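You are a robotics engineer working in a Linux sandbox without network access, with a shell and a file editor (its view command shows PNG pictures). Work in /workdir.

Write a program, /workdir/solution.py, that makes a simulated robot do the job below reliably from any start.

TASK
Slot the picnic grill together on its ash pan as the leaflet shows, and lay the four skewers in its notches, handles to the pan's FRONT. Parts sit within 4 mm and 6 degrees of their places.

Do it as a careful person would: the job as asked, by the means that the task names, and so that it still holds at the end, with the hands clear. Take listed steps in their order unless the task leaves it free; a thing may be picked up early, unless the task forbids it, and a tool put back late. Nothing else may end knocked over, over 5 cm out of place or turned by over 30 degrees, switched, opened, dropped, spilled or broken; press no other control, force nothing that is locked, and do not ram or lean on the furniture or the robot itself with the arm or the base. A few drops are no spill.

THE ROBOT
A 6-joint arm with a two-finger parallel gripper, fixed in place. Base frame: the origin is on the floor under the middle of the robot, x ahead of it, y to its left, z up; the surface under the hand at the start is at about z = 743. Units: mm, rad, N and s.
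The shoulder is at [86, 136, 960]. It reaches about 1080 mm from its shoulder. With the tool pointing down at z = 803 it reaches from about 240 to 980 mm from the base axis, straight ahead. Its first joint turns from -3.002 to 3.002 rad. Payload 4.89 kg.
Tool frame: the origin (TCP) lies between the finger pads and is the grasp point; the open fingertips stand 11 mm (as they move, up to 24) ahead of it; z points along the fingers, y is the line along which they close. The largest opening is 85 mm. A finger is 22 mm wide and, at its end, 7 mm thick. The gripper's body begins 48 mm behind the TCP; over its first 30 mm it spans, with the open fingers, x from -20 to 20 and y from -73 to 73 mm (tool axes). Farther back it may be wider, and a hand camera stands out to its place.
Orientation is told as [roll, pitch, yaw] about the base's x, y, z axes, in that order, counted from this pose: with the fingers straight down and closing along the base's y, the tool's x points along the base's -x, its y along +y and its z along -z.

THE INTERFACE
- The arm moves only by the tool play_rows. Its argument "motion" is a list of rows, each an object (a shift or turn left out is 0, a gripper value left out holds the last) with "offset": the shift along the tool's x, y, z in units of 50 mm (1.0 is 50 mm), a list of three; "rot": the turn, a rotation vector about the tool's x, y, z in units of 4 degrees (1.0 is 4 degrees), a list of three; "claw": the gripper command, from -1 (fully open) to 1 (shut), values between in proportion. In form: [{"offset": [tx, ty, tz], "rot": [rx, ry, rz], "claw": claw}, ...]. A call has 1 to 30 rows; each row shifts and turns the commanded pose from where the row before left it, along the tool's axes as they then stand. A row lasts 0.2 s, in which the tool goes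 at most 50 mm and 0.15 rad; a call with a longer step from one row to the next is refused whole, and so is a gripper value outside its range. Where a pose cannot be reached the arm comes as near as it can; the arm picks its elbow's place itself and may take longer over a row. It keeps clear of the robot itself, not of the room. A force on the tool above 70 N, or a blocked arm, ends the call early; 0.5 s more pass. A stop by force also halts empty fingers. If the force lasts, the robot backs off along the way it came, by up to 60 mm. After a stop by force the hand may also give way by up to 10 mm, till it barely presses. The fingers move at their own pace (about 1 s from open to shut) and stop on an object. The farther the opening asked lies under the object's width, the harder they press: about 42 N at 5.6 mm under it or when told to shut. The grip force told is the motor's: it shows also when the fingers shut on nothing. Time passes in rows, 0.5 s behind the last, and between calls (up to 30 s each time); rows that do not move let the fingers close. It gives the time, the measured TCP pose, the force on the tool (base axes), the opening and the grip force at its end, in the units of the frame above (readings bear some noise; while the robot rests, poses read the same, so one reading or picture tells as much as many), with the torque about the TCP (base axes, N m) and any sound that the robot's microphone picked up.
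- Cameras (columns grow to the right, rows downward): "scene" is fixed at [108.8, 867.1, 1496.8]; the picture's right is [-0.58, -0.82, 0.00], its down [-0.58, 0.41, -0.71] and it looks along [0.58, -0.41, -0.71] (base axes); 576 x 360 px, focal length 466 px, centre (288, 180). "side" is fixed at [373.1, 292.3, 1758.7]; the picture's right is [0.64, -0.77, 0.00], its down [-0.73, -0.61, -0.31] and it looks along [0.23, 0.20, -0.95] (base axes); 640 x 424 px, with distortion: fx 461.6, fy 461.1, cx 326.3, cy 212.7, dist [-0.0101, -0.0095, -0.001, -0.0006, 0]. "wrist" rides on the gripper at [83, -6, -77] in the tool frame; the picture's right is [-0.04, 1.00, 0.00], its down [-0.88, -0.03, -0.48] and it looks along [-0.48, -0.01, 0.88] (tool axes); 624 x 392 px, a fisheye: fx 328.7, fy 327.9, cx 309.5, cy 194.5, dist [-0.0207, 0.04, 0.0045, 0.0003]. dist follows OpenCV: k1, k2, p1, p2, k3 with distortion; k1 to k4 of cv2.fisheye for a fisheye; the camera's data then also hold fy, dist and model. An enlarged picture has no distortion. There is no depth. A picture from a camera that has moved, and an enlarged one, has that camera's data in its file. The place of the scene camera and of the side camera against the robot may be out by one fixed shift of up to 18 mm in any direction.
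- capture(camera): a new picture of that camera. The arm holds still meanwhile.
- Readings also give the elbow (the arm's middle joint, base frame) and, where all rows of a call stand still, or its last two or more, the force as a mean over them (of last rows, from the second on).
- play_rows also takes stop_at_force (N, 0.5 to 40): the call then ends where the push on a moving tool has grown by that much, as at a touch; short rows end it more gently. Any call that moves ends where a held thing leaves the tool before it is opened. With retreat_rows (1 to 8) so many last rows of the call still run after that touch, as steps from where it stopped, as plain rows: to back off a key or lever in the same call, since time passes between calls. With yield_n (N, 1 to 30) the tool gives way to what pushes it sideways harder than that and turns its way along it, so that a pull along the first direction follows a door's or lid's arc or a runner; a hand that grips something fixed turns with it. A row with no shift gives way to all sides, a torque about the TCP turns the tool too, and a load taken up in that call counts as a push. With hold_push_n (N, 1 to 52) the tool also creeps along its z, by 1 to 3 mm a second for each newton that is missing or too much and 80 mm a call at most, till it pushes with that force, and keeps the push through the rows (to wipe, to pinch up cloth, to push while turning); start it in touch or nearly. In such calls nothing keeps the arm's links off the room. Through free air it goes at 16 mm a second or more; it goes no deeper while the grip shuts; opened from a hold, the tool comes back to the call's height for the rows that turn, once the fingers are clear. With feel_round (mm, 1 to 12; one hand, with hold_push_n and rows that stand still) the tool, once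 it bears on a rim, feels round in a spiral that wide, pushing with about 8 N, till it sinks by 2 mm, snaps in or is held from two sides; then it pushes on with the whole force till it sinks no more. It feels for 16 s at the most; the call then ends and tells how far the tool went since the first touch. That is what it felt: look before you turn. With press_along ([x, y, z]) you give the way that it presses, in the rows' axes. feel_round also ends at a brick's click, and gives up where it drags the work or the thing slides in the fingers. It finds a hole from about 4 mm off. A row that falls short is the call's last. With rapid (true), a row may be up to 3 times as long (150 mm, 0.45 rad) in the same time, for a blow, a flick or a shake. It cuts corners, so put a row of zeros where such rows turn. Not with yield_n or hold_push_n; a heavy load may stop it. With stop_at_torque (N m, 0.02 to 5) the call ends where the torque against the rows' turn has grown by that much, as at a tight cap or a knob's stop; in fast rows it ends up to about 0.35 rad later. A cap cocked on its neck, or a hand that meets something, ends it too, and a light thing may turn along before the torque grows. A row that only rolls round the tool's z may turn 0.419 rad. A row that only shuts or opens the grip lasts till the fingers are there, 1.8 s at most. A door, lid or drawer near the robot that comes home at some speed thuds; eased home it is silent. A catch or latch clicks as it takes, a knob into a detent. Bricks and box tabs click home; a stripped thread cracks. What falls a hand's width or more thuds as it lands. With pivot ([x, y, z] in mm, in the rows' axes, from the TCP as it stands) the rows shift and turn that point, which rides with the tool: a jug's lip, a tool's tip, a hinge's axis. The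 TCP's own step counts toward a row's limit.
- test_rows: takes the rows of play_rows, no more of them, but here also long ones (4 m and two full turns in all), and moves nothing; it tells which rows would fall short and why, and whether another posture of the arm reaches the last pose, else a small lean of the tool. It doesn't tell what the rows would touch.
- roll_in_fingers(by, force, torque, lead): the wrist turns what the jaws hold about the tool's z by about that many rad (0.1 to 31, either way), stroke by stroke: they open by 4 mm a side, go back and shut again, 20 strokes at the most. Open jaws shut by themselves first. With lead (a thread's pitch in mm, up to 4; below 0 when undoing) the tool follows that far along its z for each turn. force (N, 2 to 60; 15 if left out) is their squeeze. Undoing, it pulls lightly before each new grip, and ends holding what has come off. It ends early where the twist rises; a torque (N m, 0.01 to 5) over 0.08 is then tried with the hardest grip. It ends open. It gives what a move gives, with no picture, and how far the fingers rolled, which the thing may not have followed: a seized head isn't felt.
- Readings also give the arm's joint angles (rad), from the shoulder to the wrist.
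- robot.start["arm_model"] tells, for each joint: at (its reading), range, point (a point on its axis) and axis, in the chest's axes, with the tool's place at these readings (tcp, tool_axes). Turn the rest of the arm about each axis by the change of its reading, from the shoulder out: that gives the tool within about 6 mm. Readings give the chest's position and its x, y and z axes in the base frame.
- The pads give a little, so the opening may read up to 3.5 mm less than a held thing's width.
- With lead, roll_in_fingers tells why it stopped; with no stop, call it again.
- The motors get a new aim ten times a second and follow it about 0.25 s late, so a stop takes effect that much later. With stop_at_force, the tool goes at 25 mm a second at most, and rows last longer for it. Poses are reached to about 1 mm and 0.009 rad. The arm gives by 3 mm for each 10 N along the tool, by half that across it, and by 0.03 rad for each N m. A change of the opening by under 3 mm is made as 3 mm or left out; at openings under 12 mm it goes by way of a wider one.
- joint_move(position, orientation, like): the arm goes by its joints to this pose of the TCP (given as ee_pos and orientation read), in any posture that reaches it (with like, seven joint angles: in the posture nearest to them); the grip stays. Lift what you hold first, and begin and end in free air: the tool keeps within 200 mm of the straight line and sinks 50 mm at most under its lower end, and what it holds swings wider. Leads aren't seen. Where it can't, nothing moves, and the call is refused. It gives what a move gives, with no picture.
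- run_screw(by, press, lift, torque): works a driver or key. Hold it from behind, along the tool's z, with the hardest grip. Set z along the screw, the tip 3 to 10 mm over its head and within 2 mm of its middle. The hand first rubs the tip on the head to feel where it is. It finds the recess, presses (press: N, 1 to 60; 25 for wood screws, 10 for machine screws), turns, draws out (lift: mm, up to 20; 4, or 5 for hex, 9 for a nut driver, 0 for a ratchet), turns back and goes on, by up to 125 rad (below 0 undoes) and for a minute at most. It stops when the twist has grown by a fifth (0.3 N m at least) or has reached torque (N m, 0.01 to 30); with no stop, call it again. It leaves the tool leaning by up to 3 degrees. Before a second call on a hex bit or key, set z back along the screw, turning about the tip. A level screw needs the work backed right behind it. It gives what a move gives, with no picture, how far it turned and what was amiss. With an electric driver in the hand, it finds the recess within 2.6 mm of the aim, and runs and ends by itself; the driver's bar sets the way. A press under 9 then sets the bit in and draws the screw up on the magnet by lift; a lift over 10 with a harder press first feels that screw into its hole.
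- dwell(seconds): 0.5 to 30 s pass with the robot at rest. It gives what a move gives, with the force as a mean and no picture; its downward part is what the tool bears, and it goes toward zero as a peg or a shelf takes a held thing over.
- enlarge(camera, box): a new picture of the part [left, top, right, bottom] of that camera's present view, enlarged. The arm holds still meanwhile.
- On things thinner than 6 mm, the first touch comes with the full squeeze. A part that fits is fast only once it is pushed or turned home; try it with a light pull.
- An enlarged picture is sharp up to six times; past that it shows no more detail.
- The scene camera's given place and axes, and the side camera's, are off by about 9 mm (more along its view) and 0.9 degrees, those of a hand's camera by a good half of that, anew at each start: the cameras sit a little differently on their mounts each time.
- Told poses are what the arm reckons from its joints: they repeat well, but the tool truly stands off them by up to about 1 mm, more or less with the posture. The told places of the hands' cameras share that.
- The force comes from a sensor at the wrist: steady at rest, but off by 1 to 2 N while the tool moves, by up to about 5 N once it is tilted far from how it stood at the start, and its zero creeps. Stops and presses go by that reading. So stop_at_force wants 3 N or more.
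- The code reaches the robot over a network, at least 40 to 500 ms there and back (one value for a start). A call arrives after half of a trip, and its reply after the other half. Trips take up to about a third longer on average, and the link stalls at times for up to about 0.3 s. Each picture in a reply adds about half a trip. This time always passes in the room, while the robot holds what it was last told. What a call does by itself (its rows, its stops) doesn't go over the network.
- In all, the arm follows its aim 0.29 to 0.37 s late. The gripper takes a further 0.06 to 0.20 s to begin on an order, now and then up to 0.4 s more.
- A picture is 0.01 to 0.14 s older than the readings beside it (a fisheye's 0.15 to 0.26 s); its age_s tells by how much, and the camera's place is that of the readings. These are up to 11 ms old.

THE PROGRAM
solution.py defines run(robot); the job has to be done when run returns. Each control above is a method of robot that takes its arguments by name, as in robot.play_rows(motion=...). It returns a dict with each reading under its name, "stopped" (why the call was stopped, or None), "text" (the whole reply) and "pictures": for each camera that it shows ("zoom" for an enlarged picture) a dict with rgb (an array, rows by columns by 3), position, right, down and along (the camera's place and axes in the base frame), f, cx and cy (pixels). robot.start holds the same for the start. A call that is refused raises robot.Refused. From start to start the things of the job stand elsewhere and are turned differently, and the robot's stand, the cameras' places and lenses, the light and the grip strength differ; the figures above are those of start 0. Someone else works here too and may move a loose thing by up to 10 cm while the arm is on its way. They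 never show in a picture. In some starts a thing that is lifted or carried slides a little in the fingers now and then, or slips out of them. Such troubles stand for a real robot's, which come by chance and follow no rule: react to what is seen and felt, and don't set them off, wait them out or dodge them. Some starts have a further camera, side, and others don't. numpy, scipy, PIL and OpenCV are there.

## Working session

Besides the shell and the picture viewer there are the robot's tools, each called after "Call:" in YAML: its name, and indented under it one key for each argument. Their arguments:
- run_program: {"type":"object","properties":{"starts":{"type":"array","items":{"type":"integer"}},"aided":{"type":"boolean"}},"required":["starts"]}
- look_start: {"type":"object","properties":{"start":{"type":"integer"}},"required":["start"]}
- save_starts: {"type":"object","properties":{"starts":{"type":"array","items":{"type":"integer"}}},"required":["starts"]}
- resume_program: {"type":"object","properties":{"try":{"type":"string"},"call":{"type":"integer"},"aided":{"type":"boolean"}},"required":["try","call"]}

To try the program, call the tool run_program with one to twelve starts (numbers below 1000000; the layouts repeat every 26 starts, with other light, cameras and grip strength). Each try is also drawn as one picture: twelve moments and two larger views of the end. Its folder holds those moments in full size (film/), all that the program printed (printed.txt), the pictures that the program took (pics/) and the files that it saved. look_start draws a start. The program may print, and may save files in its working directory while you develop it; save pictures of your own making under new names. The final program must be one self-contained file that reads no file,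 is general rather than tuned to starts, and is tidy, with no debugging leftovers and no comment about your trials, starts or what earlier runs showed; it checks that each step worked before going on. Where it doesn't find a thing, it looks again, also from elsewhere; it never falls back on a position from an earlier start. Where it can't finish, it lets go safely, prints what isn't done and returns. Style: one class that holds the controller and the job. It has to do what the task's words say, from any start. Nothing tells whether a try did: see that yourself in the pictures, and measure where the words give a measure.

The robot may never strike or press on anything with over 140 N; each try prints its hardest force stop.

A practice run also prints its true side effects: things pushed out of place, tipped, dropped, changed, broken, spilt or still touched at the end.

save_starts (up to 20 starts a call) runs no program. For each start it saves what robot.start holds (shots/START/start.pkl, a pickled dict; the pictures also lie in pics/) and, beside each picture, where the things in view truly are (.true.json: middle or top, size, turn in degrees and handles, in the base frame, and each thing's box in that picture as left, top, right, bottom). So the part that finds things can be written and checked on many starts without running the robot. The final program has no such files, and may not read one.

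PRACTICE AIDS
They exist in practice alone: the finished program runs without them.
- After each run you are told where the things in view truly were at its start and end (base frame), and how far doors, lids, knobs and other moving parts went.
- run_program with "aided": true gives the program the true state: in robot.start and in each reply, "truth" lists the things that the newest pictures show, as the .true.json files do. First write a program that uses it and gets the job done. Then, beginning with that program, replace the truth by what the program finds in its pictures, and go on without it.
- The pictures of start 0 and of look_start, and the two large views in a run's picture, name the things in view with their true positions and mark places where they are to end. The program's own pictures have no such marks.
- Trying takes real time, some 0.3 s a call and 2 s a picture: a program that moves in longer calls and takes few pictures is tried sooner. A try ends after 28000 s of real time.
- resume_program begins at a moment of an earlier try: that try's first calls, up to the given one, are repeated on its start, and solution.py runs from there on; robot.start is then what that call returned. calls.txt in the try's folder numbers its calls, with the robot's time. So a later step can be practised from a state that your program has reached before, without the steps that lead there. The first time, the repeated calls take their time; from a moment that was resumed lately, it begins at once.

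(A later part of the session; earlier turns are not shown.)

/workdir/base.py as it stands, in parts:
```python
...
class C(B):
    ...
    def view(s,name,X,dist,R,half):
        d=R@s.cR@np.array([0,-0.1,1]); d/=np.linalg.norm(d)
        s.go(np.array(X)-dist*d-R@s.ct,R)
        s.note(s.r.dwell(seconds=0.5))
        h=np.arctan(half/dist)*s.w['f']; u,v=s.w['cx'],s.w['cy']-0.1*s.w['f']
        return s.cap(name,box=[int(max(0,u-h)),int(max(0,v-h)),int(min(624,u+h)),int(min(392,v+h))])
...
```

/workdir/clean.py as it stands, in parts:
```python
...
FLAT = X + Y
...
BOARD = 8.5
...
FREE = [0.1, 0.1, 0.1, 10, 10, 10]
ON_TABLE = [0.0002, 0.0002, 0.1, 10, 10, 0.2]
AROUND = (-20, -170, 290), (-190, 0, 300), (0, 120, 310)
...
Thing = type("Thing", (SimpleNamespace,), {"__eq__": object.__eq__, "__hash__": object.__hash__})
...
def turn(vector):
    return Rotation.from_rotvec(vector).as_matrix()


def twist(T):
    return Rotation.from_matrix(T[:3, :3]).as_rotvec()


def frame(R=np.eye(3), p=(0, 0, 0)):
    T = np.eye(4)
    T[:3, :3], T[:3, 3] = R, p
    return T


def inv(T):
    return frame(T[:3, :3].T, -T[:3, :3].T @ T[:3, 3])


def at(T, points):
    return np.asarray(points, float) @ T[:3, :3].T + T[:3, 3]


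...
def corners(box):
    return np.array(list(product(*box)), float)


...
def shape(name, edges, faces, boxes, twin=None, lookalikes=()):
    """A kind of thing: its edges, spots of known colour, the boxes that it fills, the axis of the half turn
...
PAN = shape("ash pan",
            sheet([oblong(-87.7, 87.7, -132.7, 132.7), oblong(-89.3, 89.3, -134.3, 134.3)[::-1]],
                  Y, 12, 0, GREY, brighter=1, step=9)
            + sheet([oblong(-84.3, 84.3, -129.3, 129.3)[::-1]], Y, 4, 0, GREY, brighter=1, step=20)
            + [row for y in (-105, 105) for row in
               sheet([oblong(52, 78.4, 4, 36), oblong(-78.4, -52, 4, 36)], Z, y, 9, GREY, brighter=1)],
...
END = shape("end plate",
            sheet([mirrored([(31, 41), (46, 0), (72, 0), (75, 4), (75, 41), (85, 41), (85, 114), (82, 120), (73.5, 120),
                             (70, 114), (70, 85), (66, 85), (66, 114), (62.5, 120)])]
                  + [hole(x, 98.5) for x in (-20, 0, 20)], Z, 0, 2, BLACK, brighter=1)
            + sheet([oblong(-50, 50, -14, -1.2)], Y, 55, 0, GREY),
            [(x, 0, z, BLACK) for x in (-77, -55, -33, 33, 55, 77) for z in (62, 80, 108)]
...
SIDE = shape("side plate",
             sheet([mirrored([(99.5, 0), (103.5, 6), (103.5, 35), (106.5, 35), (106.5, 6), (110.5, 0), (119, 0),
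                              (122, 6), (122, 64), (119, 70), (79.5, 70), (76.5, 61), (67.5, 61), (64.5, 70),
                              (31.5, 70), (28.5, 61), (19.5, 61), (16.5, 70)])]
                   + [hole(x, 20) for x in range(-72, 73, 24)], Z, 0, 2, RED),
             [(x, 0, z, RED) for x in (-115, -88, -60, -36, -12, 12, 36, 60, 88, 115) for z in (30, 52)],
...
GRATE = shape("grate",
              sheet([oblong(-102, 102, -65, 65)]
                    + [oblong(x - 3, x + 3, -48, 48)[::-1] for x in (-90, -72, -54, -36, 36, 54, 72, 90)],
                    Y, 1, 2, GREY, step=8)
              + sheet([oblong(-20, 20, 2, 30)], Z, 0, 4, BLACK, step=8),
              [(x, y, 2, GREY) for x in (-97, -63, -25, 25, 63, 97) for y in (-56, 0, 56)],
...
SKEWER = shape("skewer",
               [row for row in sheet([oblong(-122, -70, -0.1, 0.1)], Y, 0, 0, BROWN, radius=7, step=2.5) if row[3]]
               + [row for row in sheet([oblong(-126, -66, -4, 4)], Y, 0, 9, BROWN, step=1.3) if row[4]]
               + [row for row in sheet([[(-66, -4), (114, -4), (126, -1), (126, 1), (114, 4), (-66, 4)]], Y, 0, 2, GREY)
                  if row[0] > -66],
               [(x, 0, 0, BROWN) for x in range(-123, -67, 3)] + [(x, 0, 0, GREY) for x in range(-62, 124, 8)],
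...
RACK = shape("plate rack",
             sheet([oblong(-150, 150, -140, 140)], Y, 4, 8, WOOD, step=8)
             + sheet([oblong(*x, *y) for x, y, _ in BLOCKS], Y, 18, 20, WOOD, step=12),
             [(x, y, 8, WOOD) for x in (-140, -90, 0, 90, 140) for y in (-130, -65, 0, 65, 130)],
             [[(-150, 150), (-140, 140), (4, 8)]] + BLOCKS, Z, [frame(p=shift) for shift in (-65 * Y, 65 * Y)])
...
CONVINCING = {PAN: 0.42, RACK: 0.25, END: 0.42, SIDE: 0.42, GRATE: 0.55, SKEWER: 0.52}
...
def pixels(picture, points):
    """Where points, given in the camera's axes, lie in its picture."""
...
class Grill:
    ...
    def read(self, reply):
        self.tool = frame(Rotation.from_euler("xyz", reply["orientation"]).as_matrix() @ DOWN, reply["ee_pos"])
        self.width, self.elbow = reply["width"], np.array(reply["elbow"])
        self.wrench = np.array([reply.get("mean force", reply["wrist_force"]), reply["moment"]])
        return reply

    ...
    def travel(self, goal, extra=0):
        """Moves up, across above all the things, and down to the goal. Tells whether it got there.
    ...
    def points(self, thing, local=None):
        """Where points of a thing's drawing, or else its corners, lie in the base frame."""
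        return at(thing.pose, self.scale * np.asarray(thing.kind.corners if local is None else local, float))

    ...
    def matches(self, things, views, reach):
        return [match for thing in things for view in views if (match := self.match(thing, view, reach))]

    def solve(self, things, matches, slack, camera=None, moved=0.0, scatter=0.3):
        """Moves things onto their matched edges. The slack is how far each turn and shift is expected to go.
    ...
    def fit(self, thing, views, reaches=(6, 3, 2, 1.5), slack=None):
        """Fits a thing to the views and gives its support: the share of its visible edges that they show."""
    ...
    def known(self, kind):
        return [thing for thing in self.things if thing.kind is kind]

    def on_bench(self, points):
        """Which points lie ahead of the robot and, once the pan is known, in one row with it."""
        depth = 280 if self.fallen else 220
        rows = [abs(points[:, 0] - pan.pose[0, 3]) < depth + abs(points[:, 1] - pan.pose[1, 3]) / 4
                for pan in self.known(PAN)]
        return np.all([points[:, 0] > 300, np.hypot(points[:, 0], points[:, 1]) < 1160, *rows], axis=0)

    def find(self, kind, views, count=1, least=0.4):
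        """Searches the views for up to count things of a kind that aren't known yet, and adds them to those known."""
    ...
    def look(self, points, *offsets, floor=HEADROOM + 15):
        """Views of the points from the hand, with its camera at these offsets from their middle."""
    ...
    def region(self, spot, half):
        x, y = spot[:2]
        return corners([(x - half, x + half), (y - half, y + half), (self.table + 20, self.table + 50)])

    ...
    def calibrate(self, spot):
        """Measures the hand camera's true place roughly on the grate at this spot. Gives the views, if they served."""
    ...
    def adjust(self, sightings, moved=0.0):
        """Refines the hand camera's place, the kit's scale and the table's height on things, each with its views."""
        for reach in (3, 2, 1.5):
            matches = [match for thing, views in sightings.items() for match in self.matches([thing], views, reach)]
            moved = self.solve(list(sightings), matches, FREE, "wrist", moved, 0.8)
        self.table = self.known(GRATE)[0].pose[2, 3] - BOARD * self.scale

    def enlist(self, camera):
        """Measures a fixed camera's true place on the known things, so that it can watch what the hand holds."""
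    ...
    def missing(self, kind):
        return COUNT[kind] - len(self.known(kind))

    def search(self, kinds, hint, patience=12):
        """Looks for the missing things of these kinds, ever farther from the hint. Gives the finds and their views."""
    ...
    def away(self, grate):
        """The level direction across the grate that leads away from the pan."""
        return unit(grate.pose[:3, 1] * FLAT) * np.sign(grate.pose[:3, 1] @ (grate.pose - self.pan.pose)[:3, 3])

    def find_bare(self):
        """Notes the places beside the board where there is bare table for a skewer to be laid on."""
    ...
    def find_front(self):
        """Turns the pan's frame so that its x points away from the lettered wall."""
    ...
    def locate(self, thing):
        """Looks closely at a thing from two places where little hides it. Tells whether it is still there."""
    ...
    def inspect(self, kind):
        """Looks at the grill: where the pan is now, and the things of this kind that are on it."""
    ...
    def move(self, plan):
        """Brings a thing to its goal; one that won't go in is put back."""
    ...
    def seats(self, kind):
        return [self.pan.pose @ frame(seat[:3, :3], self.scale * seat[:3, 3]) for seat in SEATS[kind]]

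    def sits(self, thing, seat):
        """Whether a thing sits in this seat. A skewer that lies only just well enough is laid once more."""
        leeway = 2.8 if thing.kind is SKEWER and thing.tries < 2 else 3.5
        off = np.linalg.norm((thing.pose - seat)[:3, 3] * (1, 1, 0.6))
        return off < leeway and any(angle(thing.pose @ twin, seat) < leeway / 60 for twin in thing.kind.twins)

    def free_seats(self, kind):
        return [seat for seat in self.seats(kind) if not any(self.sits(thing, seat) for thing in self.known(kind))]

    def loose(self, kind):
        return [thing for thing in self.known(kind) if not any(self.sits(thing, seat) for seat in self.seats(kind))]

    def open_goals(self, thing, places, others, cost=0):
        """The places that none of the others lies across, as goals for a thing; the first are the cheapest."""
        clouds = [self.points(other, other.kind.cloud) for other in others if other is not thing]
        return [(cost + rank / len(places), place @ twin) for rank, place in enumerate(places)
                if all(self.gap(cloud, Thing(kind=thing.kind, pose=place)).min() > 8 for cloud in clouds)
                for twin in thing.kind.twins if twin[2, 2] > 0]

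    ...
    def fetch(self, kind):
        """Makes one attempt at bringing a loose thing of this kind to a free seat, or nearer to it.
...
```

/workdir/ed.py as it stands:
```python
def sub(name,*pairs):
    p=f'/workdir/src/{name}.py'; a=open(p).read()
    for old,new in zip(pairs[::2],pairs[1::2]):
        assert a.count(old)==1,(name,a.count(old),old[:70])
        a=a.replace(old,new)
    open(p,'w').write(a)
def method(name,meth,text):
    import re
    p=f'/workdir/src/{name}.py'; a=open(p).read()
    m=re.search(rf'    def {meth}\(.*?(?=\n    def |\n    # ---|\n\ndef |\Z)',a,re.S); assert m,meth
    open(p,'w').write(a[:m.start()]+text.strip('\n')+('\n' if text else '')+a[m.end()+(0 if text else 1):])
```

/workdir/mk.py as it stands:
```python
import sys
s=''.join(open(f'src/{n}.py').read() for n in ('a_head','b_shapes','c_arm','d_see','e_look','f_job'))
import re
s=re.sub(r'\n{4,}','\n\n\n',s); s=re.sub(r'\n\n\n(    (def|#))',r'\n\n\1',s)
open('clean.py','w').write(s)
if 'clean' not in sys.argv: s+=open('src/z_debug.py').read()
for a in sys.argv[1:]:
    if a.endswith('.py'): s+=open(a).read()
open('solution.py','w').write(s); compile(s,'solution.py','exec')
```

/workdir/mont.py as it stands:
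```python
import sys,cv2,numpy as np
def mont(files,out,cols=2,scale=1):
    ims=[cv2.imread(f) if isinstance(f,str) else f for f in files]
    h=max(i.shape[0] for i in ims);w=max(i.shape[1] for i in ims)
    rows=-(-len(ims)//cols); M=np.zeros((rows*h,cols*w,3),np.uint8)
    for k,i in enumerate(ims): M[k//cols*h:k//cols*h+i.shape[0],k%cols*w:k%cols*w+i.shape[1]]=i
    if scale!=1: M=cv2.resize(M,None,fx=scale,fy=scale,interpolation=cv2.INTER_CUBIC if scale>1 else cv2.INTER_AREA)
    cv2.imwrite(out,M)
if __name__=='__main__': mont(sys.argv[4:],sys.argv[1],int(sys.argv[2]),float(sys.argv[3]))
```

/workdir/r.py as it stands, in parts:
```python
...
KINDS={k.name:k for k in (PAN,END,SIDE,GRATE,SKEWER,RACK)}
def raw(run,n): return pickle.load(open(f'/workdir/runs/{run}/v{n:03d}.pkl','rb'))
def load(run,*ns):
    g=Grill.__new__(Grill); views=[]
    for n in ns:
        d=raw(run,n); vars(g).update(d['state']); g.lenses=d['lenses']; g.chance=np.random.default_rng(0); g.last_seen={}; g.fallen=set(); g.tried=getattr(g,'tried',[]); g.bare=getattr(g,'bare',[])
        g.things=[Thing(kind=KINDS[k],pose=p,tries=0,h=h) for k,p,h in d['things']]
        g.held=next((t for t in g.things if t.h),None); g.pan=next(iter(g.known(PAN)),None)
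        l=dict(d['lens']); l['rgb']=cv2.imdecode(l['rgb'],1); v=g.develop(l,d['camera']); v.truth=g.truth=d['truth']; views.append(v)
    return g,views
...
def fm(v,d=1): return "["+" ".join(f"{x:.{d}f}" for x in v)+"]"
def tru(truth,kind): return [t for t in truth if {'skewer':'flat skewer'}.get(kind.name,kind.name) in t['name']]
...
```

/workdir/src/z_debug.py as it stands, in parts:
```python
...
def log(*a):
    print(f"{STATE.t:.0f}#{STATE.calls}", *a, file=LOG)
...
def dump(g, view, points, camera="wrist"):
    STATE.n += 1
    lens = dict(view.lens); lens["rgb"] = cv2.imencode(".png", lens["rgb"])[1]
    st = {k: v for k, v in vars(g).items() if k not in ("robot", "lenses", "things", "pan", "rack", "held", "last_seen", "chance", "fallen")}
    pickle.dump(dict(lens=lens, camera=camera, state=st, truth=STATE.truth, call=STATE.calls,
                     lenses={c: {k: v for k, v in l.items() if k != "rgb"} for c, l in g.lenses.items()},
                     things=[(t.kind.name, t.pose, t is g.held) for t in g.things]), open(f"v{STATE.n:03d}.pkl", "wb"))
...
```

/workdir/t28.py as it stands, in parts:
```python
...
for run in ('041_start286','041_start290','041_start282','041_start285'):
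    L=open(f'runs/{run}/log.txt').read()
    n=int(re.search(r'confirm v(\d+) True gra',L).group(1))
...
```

```bash
cd /workdir && grep -v "strain\|effort" runs/057_start425/log.txt | head -22 | cut -c1-210; grep "check_grip" runs/057_start425/log.txt | cut -c1-130; echo; for f in runs/05[3-7]_*/log.txt; do echo -n "${f:5:12} "; grep "True ash" $f | tail -1 | cut -d' ' -f6-; done 2>/dev/null | cut -c1-90 | paste - - ; grep -l "calibrate\|adjust" t*.py
```

```text
9#6 find v3 grate gra s0.66 t5/0 e[-2.5 -8.4 -9.3] y-0.2 
36#19 find v7 grate gra s0.95 t1/0 e[1.2 -3.3 -20.5] y0.6 
36#19 find v7 grate gra s0.92 t1/0 e[-2.9 -7.3 -11.0] y0.3 
36#19 find v7 grate gra s0.95 t1/0 e[-3.3 3.9 -14.1] y0.6 
36#19 find v7 grate gra s0.92 t1/0 e[6.3 -0.4 -12.4] y0.4 
36#19 calibrate True scale 0.962 table 746.0 gra s0.95 t1/0 e[-1.0 -0.0 -1.3] y2.0[(0.963, 746.0)] 
36#19 find v7 ash pan ash s0.37 t0/0 e[4.0 -1.2 -0.6] y1.5 
52#26 find v10 ash pan ash s0.59 t0/0 e[-0.2 -0.9 -0.9] y1.7 
52#26 find v10 side plate sid s0.57 t0/0 e[-4.8 -1.5 0.7] y1.8 
68#32 find v13 side plate sid s0.71 t1/0 e[3.3 0.7 -0.6] y1.5; sid s0.65 t1/0 e[1.2 0.4 -1.1] y1.6 
68#32 find v13 end plate end s0.58 t1/1 e[-2.6 0.8 -1.7] y1.6; end s0.64 t1/1 e[-0.6 0.1 -2.1] y2.4 
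92#38 find v16 skewer ske s0.87 t0/0 e[-0.7 -0.8 1.2] y0.6; ske s0.78 t0/0 e[-1.4 -1.3 0.5] y1.4; ske s0.81 t0/0 e[-2.0 -1.7 -0.1] y1.1; ske s0.77 t0/0 e[-0.4 -0.7 0.8] y1.1 cpu13
108#40 find_bare 2 
114#43 find_front v18 [0.98 0.18 -0.00] [626.5 189.1 746.3] 
119#48 enlist v21 scene True [3.1 24.1 8.6] [0.6 -0.2 0.0] 
119#51 enlist v24 side True [5.1 -10.3 -1.1] [-0.4 0.2 -0.4] 
129#55 confirm v26 True end s0.74 t1/1 e[-0.9 0.3 -1.6] y1.0  
145#63 take end plate True cost 0.5 G[0 0 95] z[0.18 0.00 -0.98] lean 0.02 to -0.00 goal -0.00 open 22 spare 97 off[-1.4 0.7 0.3] w1.9 g22.7 F[-0.4 -0.2 -0.5] 
182#76 check_grip v28 end s0.49 t0/0 e[0.5 0.5 -4.3] y-0.0 G[0.7 0.0 98.2] z[0.17 0.00 -0.98] 
211#88 check_grip v31 end s0.71 t8/8 e[0.4 0.4 -4.8] y0.5 G[-2.7 0.0 97.8] z[0.31 0.00 -0.95] 
238#94 put True left[0.9 -0.3 -4.0] F[-1.1 -0.6 -1.0] held True 
252#102 confirm v33 True ash s0.50 t0/0 e[0.5 -0.8 -1.1] y0.9  
182#76 check_grip v28 end s0.49 t0/0 e[0.5 0.5 -4.3] y-0.0 G[0.7 0.0 98.2] z[0.17 0.00 -0.98] 
211#88 check_grip v31 end s0.71 t8/8 e[0.4 0.4 -4.8] y0.5 G[-2.7 0.0 97.8] z[0.31 0.00 -0.95] 
334#131 check_grip v37 end s0.77 t14/14 e[-1.9 -0.8 3.3] y0.8 G[-2.0 0.0 82.6] z[0.00 0.00 -1.00] 
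416#164 check_grip v43 sid s0.62 t1/0 e[-0.2 -0.6 -3.1] y0.9 G[-0.7 0.0 44.6] z[-0.17 0.00 -0.99] 
513#198 check_grip v49 sid s0.82 t14/14 e[-0.7 -2.3 -4.3] y-0.1 G[-3.2 0.0 41.3] z[0.00 0.00 -1.00] 
601#230 check_grip v55 gra s0.70 t1/0 e[-0.4 -0.5 -4.0] y0.1 G[2.5 0.0 34.1] z[-0.17 0.00 -0.99] 
704#270 check_grip v64 ske s0.50 t1/1 e[1.9 0.5 -4.5] y0.9 G[-83.5 0.0 20.1] z[-0.00 0.00 -1.00] 
802#312 check_grip v75 ske s0.44 t29/29 e[0.1 1.6 0.7] y0.8 G[-81.8 0.0 13.0] z[0.00 0.00 -1.00] 
918#358 check_grip v86 ske s0.27 t0/1 e[-1.1 0.8 -0.4] y0.4 G[-81.7 0.0 13.3] z[0.00 0.00 -1.00] 
1019#402 check_grip v97 ske s0.49 t29/29 e[1.7 -2.0 -4.1] y-0.2 G[-83.7 -2.9 17.9] z[0.01 0.16 -0.99] 

053_start322 s0.30 t0/0 e[-0.4 1.2 0.7] y0.1  	053_start323 s0.42 t0/0 e[0.6 0.9 0.9] y0.2  
053_start325 s0.36 t0/0 e[-0.1 -0.7 1.0] y-0.2  	053_start326 s0.35 t0/0 e[-0.5 0.6 -1.3] y-0.4  
053_start338 s0.29 t0/0 e[-0.7 -0.6 -0.6] y-0.1  	053_start364 s0.29 t0/0 e[-0.7 0.8 -0.1] y0.5  
053_start365 s0.30 t0/0 e[0.2 -0.5 0.1] y-0.7  	053_start391 s0.32 t0/0 e[0.5 0.8 0.7] y-0.3  
055_start330 055_start332 055_start333 055_start335 056_start330 s0.28 t0/0 e[0.3 -1.2 -0.	056_start417 s0.37 t0/0 e[-0.5 0.1 0.7] y0.1  
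056_start418 s0.27 t0/0 e[-0.1 -0.4 0.3] y-0.4  	056_start419 s0.32 t0/0 e[0.1 -0.2 -0.2] y0.0  
056_start421 s0.29 t0/0 e[-0.9 -0.3 0.2] y0.5  	056_start422 s0.33 t0/0 e[-0.1 -1.1 -0.1] y0.7  
056_start423 s0.29 t0/0 e[-0.8 0.1 0.2] y-0.4  	056_start424 s0.36 t0/0 e[0.1 -0.3 0.2] y-0.3  
057_start425 s0.36 t0/0 e[-1.5 -1.0 -2.6] y0.9  	057_start426 s0.36 t0/0 e[-0.2 0.3 1.6] y0.3  
057_start427 s0.33 t0/0 e[-0.1 0.4 0.5] y-0.0  	057_start428 s0.32 t0/0 e[-0.1 -1.2 -0.3] y0.4  
057_start429 s0.31 t0/0 e[0.6 -0.9 1.0] y0.1  	057_start430 s0.33 t0/0 e[1.1 0.7 -0.1] y0.4  
057_start431 s0.61 t0/0 e[0.6 0.1 -0.4] y-0.5  	057_start440 s0.36 t0/0 e[-1.0 -1.5 0.7] y0.1  
t17.py
t7.py
```

```bash
cd /workdir && cat t17.py | cut -c1-220; cat r.py | cut -c1-220; ls runs/05[3-7]*/v016.pkl | wc -l; ls runs/04[0-9]*/v016.pkl runs/052*/v016.pkl | wc -l
```

```text
from r import *
run=sys.argv[1]
g,v=load(run,4,5,6,7); g.things=[]
g.look=lambda *a,**k: v
f0=g.find
def find(*a,**k):
    r=f0(*a,**k); print([terr(g,t) for t in r]); return r
g.find=find
s0=g.solve
def solve(th,m,sl,cam=None,*a,**k):
    r=s0(th,m,sl,cam,*a,**k)
    if cam: print(terr(g,th[0]),round(g.scale,3),fm(g.camera_error['wrist'][:3,3]),fm(np.degrees(twist(g.camera_error['wrist'])),2),[int(x.close.sum()) for x in m],[len(x.seen) for x in m])
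    return r
g.solve=solve
print(g.calibrate(np.array([600,0,740])),terr(g,g.things[0]))
mont([draw(g,x) for x in v],'pics/a.png',2,1)
# offline restore of a logged view
import pickle,glob,sys,cv2,numpy as np,time
from mont import mont
exec(open('/workdir/clean.py').read())
KINDS={k.name:k for k in (PAN,END,SIDE,GRATE,SKEWER,RACK)}
def raw(run,n): return pickle.load(open(f'/workdir/runs/{run}/v{n:03d}.pkl','rb'))
def load(run,*ns):
    g=Grill.__new__(Grill); views=[]
    for n in ns:
        d=raw(run,n); vars(g).update(d['state']); g.lenses=d['lenses']; g.chance=np.random.default_rng(0); g.last_seen={}; g.fallen=set(); g.tried=getattr(g,'tried',[]); g.bare=getattr(g,'bare',[])
        g.things=[Thing(kind=KINDS[k],pose=p,tries=0,h=h) for k,p,h in d['things']]
        g.held=next((t for t in g.things if t.h),None); g.pan=next(iter(g.known(PAN)),None)
        l=dict(d['lens']); l['rgb']=cv2.imdecode(l['rgb'],1); v=g.develop(l,d['camera']); v.truth=g.truth=d['truth']; views.append(v)
    return g,views
def bgr(v): return np.ascontiguousarray(v.lens['rgb'][...,::-1])
def fm(v,d=1): return "["+" ".join(f"{x:.{d}f}" for x in v)+"]"
def tru(truth,kind): return [t for t in truth if {'skewer':'flat skewer'}.get(kind.name,kind.name) in t['name']]
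def terr(g,th):
    c=g.points(th,th.kind.middle); l=tru(g.truth,th.kind)
    o=f"{th.kind.name[:3]} s{getattr(th,'support',0):.2f} t{np.degrees(np.arccos(np.clip(th.pose[2,2],-1,1))):.0f}"
    if not l: return o
    t=min(l,key=lambda t:np.linalg.norm(c-t['centre'])); per=360 if th.kind in(END,SKEWER) else 180
    dy=(np.degrees(np.arctan2(th.pose[1,0],th.pose[0,0]))-t['yaw']-(90 if th.kind in(PAN,SKEWER,RACK) else 0)+per/2)%per-per/2
    return o+f"/{t['tilt']} e{fm(c-t['centre'])} y{dy:.1f}"
def draw(g,v,things=None):
    im=bgr(v).copy(); im[v.hidden>0]//=2; im[v.hidden>0,0]+=60
    for th in g.things if things is None else things:
        m=g.match(th,v,1.2)
        if not m: continue
        ok=set(m.found[m.close]); uv=pixels(v.lens,at(inv(g.eye(v)),g.points(th,th.kind.edges[m.seen,:3])))
        for i,p in zip(m.seen,uv): cv2.circle(im,tuple((p*8).astype(int).tolist()),9,(0,255,0) if i in ok else (255,0,255),-1,cv2.LINE_AA,3)
    return im
if __name__=='__main__':
    ims=[]
    for n in sys.argv[2:]:
        g,(v,)=load(sys.argv[1],int(n)); ims.append(draw(g,v))
    mont(ims,'/workdir/pics/a.png',min(3,len(ims)),0.75 if len(ims)>2 else 1)
28
23
```

```bash
cd /workdir && cat > t31.py <<'E'
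from r import *
import re,os
def solve2(g,things,matches,moved,sr,st,prior=(0.012,8)):
    size=6*len(things); views=list({id(m.view):0 for m in matches})
    stiff=1/np.array(list(FREE)*len(things)+[prior[0]]*3+[prior[1]]*3+[0.1]+([sr]*3+[st]*3)*len(views))**2
    for _ in range(4):
        rows,misses=[],[]
        for m in matches:
            eye,local=g.eye(m.view),g.scale*m.local
            seen=at(inv(eye)@m.thing.pose,local); normal=m.planes@eye[:3,:3].T@m.thing.pose[:3,:3]
            row,first=np.zeros((len(seen),len(stiff))),6*things.index(m.thing)
            row[:,first:first+6]=np.c_[np.cross(local-g.scale*m.thing.kind.middle,normal),normal]
            row[:,size:size+7]=np.c_[np.cross(m.planes,seen),-m.planes,(normal*m.local).sum(1)]
            k=size+7+6*views.index(id(m.view)); row[:,k:k+6]=row[:,size:size+6]
            w=0.6/(0.2+np.linalg.norm(seen,axis=1)/m.view.lens['f']); rows.append(row*w[:,None]); misses.append((m.planes*seen).sum(1)*w)
        J,miss=np.vstack(rows),np.concatenate(misses); res=miss
        mv=np.zeros(len(stiff)); E=g.camera_error['wrist']; mv[size:size+6]=np.r_[twist(E),E[:3,3]]
        for _ in range(2):
            trust=1/(1+(res/max(0.8,1.5*np.median(abs(res))))**2)
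            step=-np.linalg.solve(J.T*trust@J+np.diag(stiff),J.T*trust@miss+stiff*mv); res=miss+J@step
        for th,p in zip(things,step[:size].reshape(-1,6)):
            mid=g.scale*th.kind.middle; th.pose=th.pose@frame(turn(p[:3]),mid+p[3:]-turn(p[:3])@mid)
        g.camera_error['wrist']=E@frame(turn(step[size:size+3]),step[size+3:size+6]); g.scale+=step[size+6]
def one(run):
    L=open(f'runs/{run}/log.txt').read(); nf=int(re.search(r'find_front v(\d+)',L)[1])
    g,V=load(run,*range(1,nf+1)); V=[None]+V
    if g.missing(SKEWER): return
    S={}; cnt={}
    for n,k,rest in re.findall(r'find v(\d+) (ash pan|side plate|end plate|skewer) (.*)',L[:L.index('find_front')]):
        n=int(n)
        if n<10: continue
        for th in g.known(KINDS[k]):
            if th not in S and any(kk==k and np.linalg.norm((p-th.pose)[:3,3])<12 for kk,p,h in raw(run,n+1)['things']): S[th]=V[n-2:n+1]
    S[g.known(GRATE)[0]]=V[4:8]
    tests=[]
    C=re.findall(r'confirm v(\d+) True (ash|ske|end|sid)',L); C=[c for c in C if c[1]=='ash'][:9:2]+[c for c in C if c[1]!='ash' and (c[0],'ash') not in C][:12:2]
    for n,k in C:
        n=int(n)
        if not os.path.exists(f'runs/{run}/v{n+1:03d}.pkl'): continue
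        h,W=load(run,n-1,n); h.things=[Thing(kind=KINDS[kk],pose=p) for kk,p,_ in raw(run,n+1)['things']]
        c=[t for t in h.things if t.kind.name[:3]==k]
        if not c: continue
        th=min(c,key=lambda t:np.linalg.norm(pixels(W[1].lens,at(inv(h.eye(W[1])),h.points(t,t.kind.middle)[None]))[0]-np.array(W[1].hidden.shape[::-1])/2))
        T=tru(W[0].truth+W[1].truth,th.kind)
        if T: tests.append((h,th,th.pose,W,T))
    P={t:t.pose for t in g.things}; E0,s0,t0=g.camera_error['wrist'],g.scale,g.table; out={}
    sel=lambda *ks:{t:v for t,v in S.items() if t.kind in ks}
    base=sel(GRATE,END,SIDE); bs=sel(GRATE,END,SIDE,SKEWER); every={t:V[4:] for t in bs}
    for name,s,re_ in [('now',None,None),('+ske',bs,None),('+pan',S,None),('every',every,None),('re1',base,(0.0005,0.2)),('re2',base,(0.001,0.5)),('re2t',base,(0.001,0.5,(0.005,3.5))),('re1+ske',bs,(0.0005,0.2,(0.005,3.5))),('re1+all',S,(0.0005,0.2,(0.005,3.5))),('re1 every',every,(0.0005,0.2,(0.005,3.5)))]:
        for t in P: t.pose=P[t]
        g.camera_error['wrist'],g.scale,g.table=E0,s0,t0
        if s and not re_: g.adjust(s)
        elif s:
            for reach in (3,2): solve2(g,list(s),[m for t,v in s.items() for m in g.matches([t],v,reach)],0,*re_)
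            g.table=g.known(GRATE)[0].pose[2,3]-BOARD*g.scale
        R=[]
        for h,th,p,W,T in tests:
            h.camera_error,h.scale=g.camera_error,g.scale; th.pose=p
            h.fit(th,W,(3,2,1.5)); c=h.points(th,th.kind.middle); t=min(T,key=lambda t:np.linalg.norm(c-t['centre']))
            R.append([th.kind is PAN,*(c-t['centre']),(np.degrees(np.arctan2(th.pose[1,0],th.pose[0,0]))-t['yaw']+45)%90-45,th.support])
        E=g.camera_error['wrist']; out[name]=(np.array(R),np.r_[np.degrees(twist(E)),E[:3,3]])
    return run,out
def safe(run):
    try: return one(run)
    except Exception as e: print(run,repr(e))
if __name__=='__main__':
    from multiprocessing import Pool
    runs={d.split('start')[1]:d.split('/')[1] for d in sorted(glob.glob('runs/04[0-9]*')+glob.glob('runs/05[2367]*')) if os.path.exists(d+'/v060.pkl')}
    R=[r for r in Pool(2,maxtasksperchild=2).map(safe,list(runs.values()),1) if r]; pickle.dump(R,open('cal.pkl','wb')); print(len(R))
    for name in R[0][1]:
        A=np.vstack([o[name][0] for _,o in R]); A=A[np.linalg.norm(A[:,1:4],axis=1)<8]; s=''
        for k in (1,0): B=A[A[:,0]==k]; s+=' rms'+fm(np.sqrt((B[:,1:5]**2).mean(0)),2)+' p98 %.1f sup %.3f'%(np.percentile(np.linalg.norm(B[:,1:4],axis=1),98),B[:,5].mean())
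        o=dict(R)['057_start425'][name]
        print(name.ljust(9),s,'| 425',fm(o[0][:5,1:5].mean(0)),fm(o[1]))
    print(fm(np.std([o['now'][1] for _,o in R],0),2))
E
OMP_NUM_THREADS=1 OPENBLAS_NUM_THREADS=1 timeout 570 python3 t31.py
```

```text
45
now        rms[0.71 0.72 0.71 0.42] p98 2.2 sup 0.501 rms[0.73 0.65 1.30 0.46] p98 3.4 sup 0.629 | 425 [-1.0 -0.9 -2.0 0.9] [-0.8 0.8 -0.7 -1.1 -1.0 -3.2]
+ske       rms[0.73 0.75 0.70 0.42] p98 2.2 sup 0.499 rms[0.72 0.67 1.28 0.44] p98 3.4 sup 0.630 | 425 [-1.1 -1.1 -2.0 0.8] [-0.7 0.8 -0.6 -1.2 -1.0 -2.7]
+pan       rms[0.72 0.73 0.71 0.42] p98 2.3 sup 0.501 rms[0.72 0.66 1.25 0.45] p98 3.2 sup 0.630 | 425 [-1.0 -1.1 -2.0 0.8] [-0.7 0.8 -0.6 -1.2 -0.8 -2.8]
every      rms[0.75 0.75 0.73 0.31] p98 2.3 sup 0.499 rms[0.69 0.67 1.12 0.31] p98 3.0 sup 0.631 | 425 [-1.2 -1.2 -2.0 -0.1] [-0.7 0.6 0.3 -0.6 -0.9 -3.3]
re1        rms[0.71 0.73 0.71 0.36] p98 2.2 sup 0.500 rms[0.73 0.70 1.35 0.38] p98 3.8 sup 0.630 | 425 [-1.0 -0.9 -2.0 0.6] [-0.7 0.7 -0.3 -0.6 -0.5 -3.8]
re2        rms[0.71 0.78 0.71 0.34] p98 2.3 sup 0.500 rms[0.74 0.72 1.45 0.38] p98 4.3 sup 0.630 | 425 [-1.0 -1.0 -2.0 0.4] [-0.7 0.6 -0.2 -0.1 -0.5 -3.8]
re2t       rms[0.69 0.80 0.71 0.36] p98 2.3 sup 0.500 rms[0.79 0.70 1.52 0.41] p98 4.3 sup 0.629 | 425 [-0.9 -1.4 -2.0 0.2] [-0.6 0.4 -0.0 0.7 -0.3 -3.2]
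re1+ske    rms[0.76 0.76 0.70 0.35] p98 2.4 sup 0.500 rms[0.73 0.70 1.26 0.39] p98 3.7 sup 0.631 | 425 [-1.0 -1.3 -2.0 0.4] [-0.7 0.6 -0.2 -0.3 -0.3 -3.1]
re1+all    rms[0.75 0.75 0.70 0.35] p98 2.4 sup 0.501 rms[0.72 0.68 1.24 0.39] p98 3.5 sup 0.630 | 425 [-0.9 -1.3 -2.0 0.4] [-0.7 0.6 -0.2 -0.3 -0.1 -3.1]
re1 every  rms[0.74 0.78 0.72 0.31] p98 2.4 sup 0.500 rms[0.72 0.60 1.11 0.33] p98 3.0 sup 0.632 | 425 [-1.1 -1.4 -2.0 -0.0] [-0.7 0.5 0.2 0.3 -0.8 -3.4]
[0.33 0.31 0.40 3.02 3.06 6.33]
```

```bash
cd /workdir && python3 - <<'E'
import re,glob,numpy as np
n=0
for f in sorted(glob.glob('runs/04[0-9]*/log.txt')+glob.glob('runs/05[2367]*/log.txt')):
    G=None
    for l in open(f):
        m=re.search(r'take skewer True.*G\[(.*?)\] z\[(.*?)\].*off\[(.*?)\]',l)
        if m: G=np.array(m[1].split(),float); z=np.array(m[2].split(),float); off=np.array(m[3].split(),float)
        m=re.search(r'check_grip v\d+ ske s(\S+) .* e\[(.*?)\].*G\[(.*?)\] z\[(.*?)\]',l)
        if m and G is not None:
            n+=1; H=np.array(m[3].split(),float); dz=np.array(m[4].split(),float)-z
            if np.linalg.norm(H-G)>np.linalg.norm(off[[0,2]])+1.5 or abs(dz).max()>0.015: print(f[5:18],m[1],'e',m[2],'dG',(H-G).round(1),'swing',dz[0].round(2))
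print(n)
E
sed -i "s/for name,s,re_ in \[.*/for name,s,re_ in [('now',None,None),('every',every,None),('kit',{t:U(base,sel(PAN)) for t in base},None),('kit+ske',{t:U(S) for t in bs},None),('kit+ske+3',{t:U(S)+V[1:4] for t in bs},None),('withpan',{t:U(S) for t in S},None)]:/; s/^def one(run):/U=lambda *D:list({id(v):v for d in D for vs in d.values() for v in vs}.values())\ndef one(run):/" t31.py; OMP_NUM_THREADS=1 OPENBLAS_NUM_THREADS=1 timeout 570 python3 t31.py
```

```text
041_start286/ 0.52 e -1.5 0.0 0.4 dG [1.4 0.  0.3] swing 0.02
041_start286/ 0.51 e -0.7 0.0 1.1 dG [ 0.1  0.  -1.8] swing -0.01
041_start308/ 0.51 e -1.5 0.2 0.9 dG [ 1.6 -0.1 -2. ] swing -0.01
048_start314/ 0.68 e 1.4 0.4 0.2 dG [-1.5  0.   0.9] swing 0.01
048_start315/ 0.55 e 0.1 0.0 -1.2 dG [-2.4  0.   1.8] swing 0.01
048_start316/ 0.54 e 0.9 -0.0 -3.2 dG [-2.5  0.   2.6] swing 0.01
048_start334/ 0.56 e -1.1 -0.0 0.6 dG [ 1.3  0.  -3.2] swing 0.0
052_start318/ 0.66 e -0.4 -0.8 2.1 dG [ 0.8  0.1 -3.3] swing 0.01
052_start318/ 0.58 e -0.9 -1.2 1.7 dG [ 0.1  0.  -3.7] swing 0.02
052_start336/ 0.60 e -1.0 -1.7 2.2 dG [-0.6  0.9 -2.7] swing 0.01
052_start339/ 0.66 e -0.2 -0.8 -0.3 dG [ 2.4 -0.4 -0.4] swing 0.05
053_start323/ 0.65 e 0.3 -0.1 0.1 dG [-0.6  0.   0.1] swing 0.03
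053_start323/ 0.65 e 0.6 -1.0 0.1 dG [ 0.  -0.1  0.5] swing 0.03
053_start338/ 0.57 e -0.0 -1.0 0.7 dG [-1.6 -0.1  2.5] swing 0.02
053_start364/ 0.53 e -1.0 0.7 -0.0 dG [ 0.5 -0.2 -0.3] swing 0.02
053_start364/ 0.53 e 0.5 0.9 1.2 dG [-4.2  0.   6.8] swing 0.02
053_start391/ 0.60 e 0.2 0.1 1.1 dG [-4.8 -0.4  1.2] swing 0.27
056_start330/ 0.72 e 0.5 -1.1 -0.2 dG [-2.9 -0.2 -0.4] swing 0.08
056_start417/ 0.52 e -2.2 0.2 -0.0 dG [0.4 0.  0.1] swing 0.02
056_start418/ 0.54 e 0.6 -0.0 -0.9 dG [-1.3  0.   1.1] swing 0.04
056_start418/ 0.56 e 0.2 -0.2 -0.2 dG [-1.8 -0.2  0.3] swing 0.03
056_start421/ 0.57 e -0.7 -0.0 0.1 dG [ 0.3  0.  -0.6] swing 0.03
056_start424/ 0.64 e -0.4 0.5 1.4 dG [ 1.6  0.  -3.6] swing -0.0
057_start425/ 0.50 e 1.9 0.5 -4.5 dG [-1.5  0.   7.1] swing -0.0
057_start425/ 0.49 e 1.7 -2.0 -4.1 dG [-1.7 -0.9  4.9] swing 0.01
057_start426/ 0.55 e 0.2 1.0 1.0 dG [-1.6 -0.8  3.5] swing 0.02
057_start427/ 0.68 e -1.0 -0.1 0.1 dG [ 0.1  0.  -0.6] swing 0.02
057_start427/ 0.67 e -0.1 -0.7 -0.3 dG [-1.4  0.1 -0.2] swing 0.02
057_start428/ 0.57 e 0.5 -0.2 -0.1 dG [-2.1  0.   2.3] swing 0.18
057_start430/ 0.52 e 0.6 -0.3 3.8 dG [0.6 0.  0.3] swing -0.03
057_start440/ 0.59 e -0.6 0.1 -3.3 dG [1.  0.  1.4] swing 0.02
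057_start440/ 0.59 e -0.7 -1.1 -3.6 dG [0.5 0.  2.5] swing 0.01
172
45
now        rms[0.71 0.72 0.71 0.42] p98 2.2 sup 0.501 rms[0.73 0.65 1.30 0.46] p98 3.4 sup 0.629 | 425 [-1.0 -0.9 -2.0 0.9] [-0.8 0.8 -0.7 -1.1 -1.0 -3.2]
every      rms[0.75 0.75 0.73 0.31] p98 2.3 sup 0.499 rms[0.69 0.67 1.12 0.31] p98 3.0 sup 0.631 | 425 [-1.2 -1.2 -2.0 -0.1] [-0.7 0.6 0.3 -0.6 -0.9 -3.3]
kit        rms[0.72 0.69 0.72 0.35] p98 2.3 sup 0.501 rms[0.72 0.64 1.14 0.38] p98 3.1 sup 0.629 | 425 [-1.1 -0.8 -1.9 0.5] [-0.8 0.8 -0.3 -1.3 -1.2 -3.8]
kit+ske    rms[0.76 0.75 0.73 0.31] p98 2.4 sup 0.499 rms[0.70 0.68 1.13 0.31] p98 3.2 sup 0.631 | 425 [-1.3 -1.2 -2.0 -0.1] [-0.7 0.6 0.4 -0.7 -1.2 -3.2]
kit+ske+3  rms[0.76 0.75 0.73 0.31] p98 2.3 sup 0.500 rms[0.70 0.66 1.14 0.31] p98 3.0 sup 0.632 | 425 [-1.2 -1.2 -2.0 -0.1] [-0.7 0.6 0.4 -0.3 -1.1 -3.3]
withpan    rms[0.74 0.75 0.73 0.31] p98 2.3 sup 0.500 rms[0.70 0.62 1.09 0.32] p98 2.9 sup 0.631 | 425 [-1.2 -1.2 -2.0 -0.1] [-0.7 0.6 0.4 -0.5 -0.9 -3.3]
[0.33 0.31 0.40 3.02 3.06 6.33]
```

```bash
cd /workdir && python3 - <<'E'
import ed
ed.sub('b_shapes','COUNT = {PAN: 1','SLACK = {PAN: ON_TABLE, RACK: ON_TABLE, END: FREE, SIDE: FREE, GRATE: FREE, SKEWER: [0.002] + FREE[1:]}\nCOUNT = {PAN: 1')
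ed.sub('d_see','''        if slack is None:
            slack = {PAN: ON_TABLE, RACK: ON_TABLE, SKEWER: [0.002] + FREE[1:]}.get(thing.kind, FREE)
''','',
'def solve(self, things, matches, slack, camera=None,','def solve(self, things, matches, slack=None, camera=None,',
'stiffness = 1 / np.array(list(slack) * len(things) + loose) ** 2','stiffness = 1 / np.concatenate([slack or SLACK[thing.kind] for thing in things] + [loose]) ** 2')
ed.method('e_look','adjust','''
    def adjust(self, views, moved=0.0):
        """Refines the hand camera's place, the kit's scale and the table's height on all the known things."""
        for reach in (3, 2, 1.5):
            matches = self.matches(self.things, views, reach)
            moved = self.solve(self.things, matches, camera="wrist", moved=moved, scatter=0.8)
        self.table = self.known(GRATE)[0].pose[2, 3] - BOARD * self.scale
        if self.pan:
            self.pan.pose[2, 3] = self.table
''')
ed.sub('e_look','self.adjust({grate: views}, self.solve([grate], matches, FREE, "wrist", scatter=20))','self.adjust(views, self.solve([grate], matches, camera="wrist", scatter=20))',
'return {grate: views}','return views','np.eye(4)\n        return {}','np.eye(4)\n        return []')
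ed.method('e_look','search','''
    def search(self, kinds, hint, patience=12):
        """Looks for the missing things of these kinds, ever farther from the hint. Gives the views that showed any."""
        grid, album = corners([(480, 640, 800), range(-200, 901, 180), [self.table]]), []
        grid = grid[self.on_bench(grid) & (grid[:, 1] > self.right_end)]
        for spot in [hint, *sorted(grid, key=lambda spot: np.linalg.norm((spot - hint) * (2, 1, 0)))][:patience]:
            if not any(self.missing(kind) for kind in kinds):
                break
            views = self.look(self.region(spot, 140), *AROUND)
            if [thing for kind in kinds for thing in self.find(kind, views, self.missing(kind), CONVINCING[kind])]:
                album += views
        return album
''')
ed.method('e_look','find_kit','''
    def find_kit(self):
        """Finds the grate, the pan and the plates. Gives the views that show them."""
        for x in (660, 580, 740):
            views = [self.look(self.region((x, y), 280), (-140, 0, 480))[0] for y in (600, 300, 0)]
            grates = self.find(GRATE, views[1:], 1, 0.3)
            if grates and (album := self.calibrate(grates[0].pose[:3, 3])):
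                break
        else:
            raise RuntimeError("the grate wasn't found")
        spot = self.things[0].pose[:3, 3]
        for kinds in ([PAN], [SIDE, END]):
            spot = spot + 330 * Y
            for rough in self.find(kinds[0], views, 1, 0.25):
                self.things.remove(rough)
                spot = rough.pose[:3, 3] + (END in kinds) * 70 * Y
            album += self.search(kinds, spot, 4 if self.pan else 12)
            if not self.known(PAN):
                raise RuntimeError("the ash pan wasn't found")
            self.pan = self.known(PAN)[0]
        plates = [plate.pose for plate in self.known(END) + self.known(SIDE)]
        if not plates:
            raise RuntimeError("the plates weren't found")
        spot = np.mean(plates, 0)[:3, 3] * FLAT + self.table * Z
        self.rack = Thing(kind=RACK, pose=frame(turn(Z * np.arctan2(plates[0][1, 0], plates[0][0, 0])), spot))
        self.last_seen = {END: spot, SIDE: spot}
        return album
''')
ed.method('e_look','survey','''
    def survey(self):
        """Finds the things of the job, and calibrates the cameras on them."""
        album = self.find_kit()
        self.adjust(album)
        grate, = self.known(GRATE)
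        self.last_seen[SKEWER] = grate.pose[:3, 3] - 135 * self.away(grate)
        self.adjust(album + self.search([SKEWER], self.last_seen[SKEWER], 2))
        self.find_bare()
        self.find_front()
        self.travel(self.home)
        for camera in sorted(self.lenses.keys() - {"wrist"}):
            self.enlist(camera)
''')
ed.sub('f_job','''    def free_seats(self, kind):
        return [seat for seat in self.seats(kind) if not any(self.sits(thing, seat) for thing in self.known(kind))]
''','''    def free_seats(self, kind, without=None):
        things = [thing for thing in self.known(kind) if thing is not without]
        return [seat for seat in self.seats(kind) if not any(self.sits(thing, seat) for thing in things)]
''','self.open_goals(thing, self.free_seats(kind), self.known(kind))','self.open_goals(thing, self.free_seats(kind, thing), self.known(kind))',
'        if not (self.locate(thing) and thing in self.loose(kind)):\n','        if not self.locate(thing) or kind is not SKEWER and thing not in self.loose(kind):\n',
'''        elif plan:
            self.move(plan)
''','''        elif plan:
            self.move(plan)
        self.inspect(kind)
''','''                        self.fetch(kind)
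                        self.inspect(kind)
''','''                        self.fetch(kind)
''')
E
python3 mk.py; awk 'length>120' clean.py
cat > t32.py <<'E'
from r import *
import re,os
def one(run):
  try:
    L=open(f'runs/{run}/log.txt').read(); nf=int(re.search(r'find_front v(\d+)',L)[1]); ns=int(re.search(r'find v(\d+) skewer',L)[1])
    g0,V=load(run,*range(4,nf)); g,_=load(run,ns-3); T=sum([v.truth for v in V],[])
    h,_=load(run,ns-2); g.things=g.things+h.things[len(g.things):]; g.pan=g.known(PAN)[0]
    t=time.time(); g.adjust(V[:ns-6]); g.things+=[Thing(kind=SKEWER,pose=s.pose) for s in g0.known(SKEWER)]; g.adjust(V[:-1]); t=time.time()-t
    out=[]
    for G in (g0,g):
        for th in (G.pan,G.known(END)[0],G.known(SKEWER)[0]):
            c=G.points(th,th.kind.middle); q=min(tru(T,th.kind),key=lambda t:np.linalg.norm(c-t['centre']))
            out.append([*(c-q['centre']),(np.degrees(np.arctan2(th.pose[1,0],th.pose[0,0]))-q['yaw']+45)%90-45,(G.scale-tru(T,PAN)[0]['size'][0]/270)*100,t])
    return out
  except Exception as e: print(run,repr(e))
from multiprocessing import Pool
runs={d.split('start')[1]:d.split('/')[1] for d in sorted(glob.glob('runs/04[0-9]*')+glob.glob('runs/05[2367]*')) if os.path.exists(d+'/v060.pkl')}
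R=np.array([r for r in Pool(2,maxtasksperchild=2).map(one,list(runs.values()),1) if r])
for k in range(6): print(fm(np.sqrt((R[:,k]**2).mean(0)),2),fm(R[:,k].mean(0),2),fm(abs(R[:,k]).max(0),2))
E
OMP_NUM_THREADS=1 OPENBLAS_NUM_THREADS=1 timeout 570 python3 t32.py
```

```text
[0.55 0.73 0.89 0.45 0.37 1.07] [-0.00 -0.04 0.48 0.00 -0.22 1.07] [1.06 1.88 1.98 1.23 1.45 1.13]
[0.86 0.66 1.11 0.47 0.37 1.07] [0.08 -0.15 -0.89 0.04 -0.22 1.07] [2.79 1.31 2.54 1.05 1.45 1.13]
[0.57 0.63 0.84 0.36 0.37 1.07] [-0.18 0.01 0.50 -0.05 -0.22 1.07] [1.30 1.71 1.91 0.92 1.45 1.13]
[0.55 0.69 1.28 0.33 0.14 1.07] [0.07 -0.03 0.80 0.03 -0.02 1.07] [1.28 1.67 3.17 0.60 0.36 1.13]
[0.68 0.62 0.87 0.31 0.14 1.07] [0.04 -0.05 -0.61 0.07 -0.02 1.07] [1.77 1.50 2.15 0.57 0.36 1.13]
[0.62 0.63 0.84 0.25 0.14 1.07] [-0.17 -0.09 0.71 -0.01 -0.02 1.07] [1.80 1.77 1.85 0.48 0.36 1.13]
```

```bash
cd /workdir && python3 - <<'E'
s=open('t32.py').read()
a=s.index('    t=time.time()'); b=s.index('  except')
s=s[:a]+'''    pan=g.pan; g.pan=None; g.adjust(V[:ns-6]); g.things+=[Thing(kind=SKEWER,pose=s.pose) for s in g0.known(SKEWER)]; g.adjust(V[:-1])
    P,G=tru(T,PAN)[0],tru(T,GRATE)[0]; tab=(P['foot_top_z'][0]+P['centre'][2]-18*g.scale+P['foot_top_z'][1]-36*g.scale)/3
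    gz=(G['foot_top_z'][0]+G['centre'][2]-15*g.scale+G['foot_top_z'][1]-30*g.scale)/3
    return [[g.table-tab,pan.pose[2,3]-tab,(g.table+pan.pose[2,3])/2-tab,gz-tab,g.known(GRATE)[0].pose[2,3]-gz,g.scale,np.degrees(np.arccos(pan.pose[2,2]))]]
'''+s[b:]
s=s[:s.index('for k in range(6)')]+'R=R[:,0]; print(fm(R.mean(0),2),fm(R.std(0),2),fm(R.min(0),2),fm(R.max(0),2),np.corrcoef(R[:,3],R[:,5])[0,1],sep="\\n")\n'
open('t33.py','w').write(s)
E
OMP_NUM_THREADS=1 OPENBLAS_NUM_THREADS=1 timeout 570 python3 t33.py
```

```text
[0.57 -0.10 0.23 9.07 0.07 1.01 0.00]
[0.74 0.48 0.54 0.52 0.42 0.03 0.00]
[-1.28 -1.62 -1.45 8.07 -1.05 0.95 0.00]
[2.26 1.20 1.59 10.08 0.90 1.06 0.00]
0.035555854669823805
```

```bash
cd /workdir && python3 - <<'E'
import ed
ed.sub('a_head','BOARD = 8.5\n','')
ed.sub('e_look','''        self.table = self.known(GRATE)[0].pose[2, 3] - BOARD * self.scale
        if self.pan:
            self.pan.pose[2, 3] = self.table
''','''        self.board = self.known(GRATE)[0].pose[2, 3]
        self.table = self.pan.pose[2, 3] if self.pan else self.board - 9
''',"the kit's scale and the table's height on all the known things","the kit's scale and the heights of table and board on the known things")
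ed.sub('f_job','floor = self.table + (BOARD * self.scale + 2 if own[:, 2].min() > self.table + 6 else 1)','floor = self.board + 2 if own[:, 2].min() > self.table + 6 else self.table + 1')
ed.sub('c_arm','self.scale, self.table, self.right_end = 1.0, 743.0, -np.inf','self.scale, self.table, self.board, self.right_end = 1.0, 743.0, None, -np.inf')
E
python3 mk.py; awk 'length>120' clean.py; grep -n BOARD clean.py
```

```text
(no output)
```

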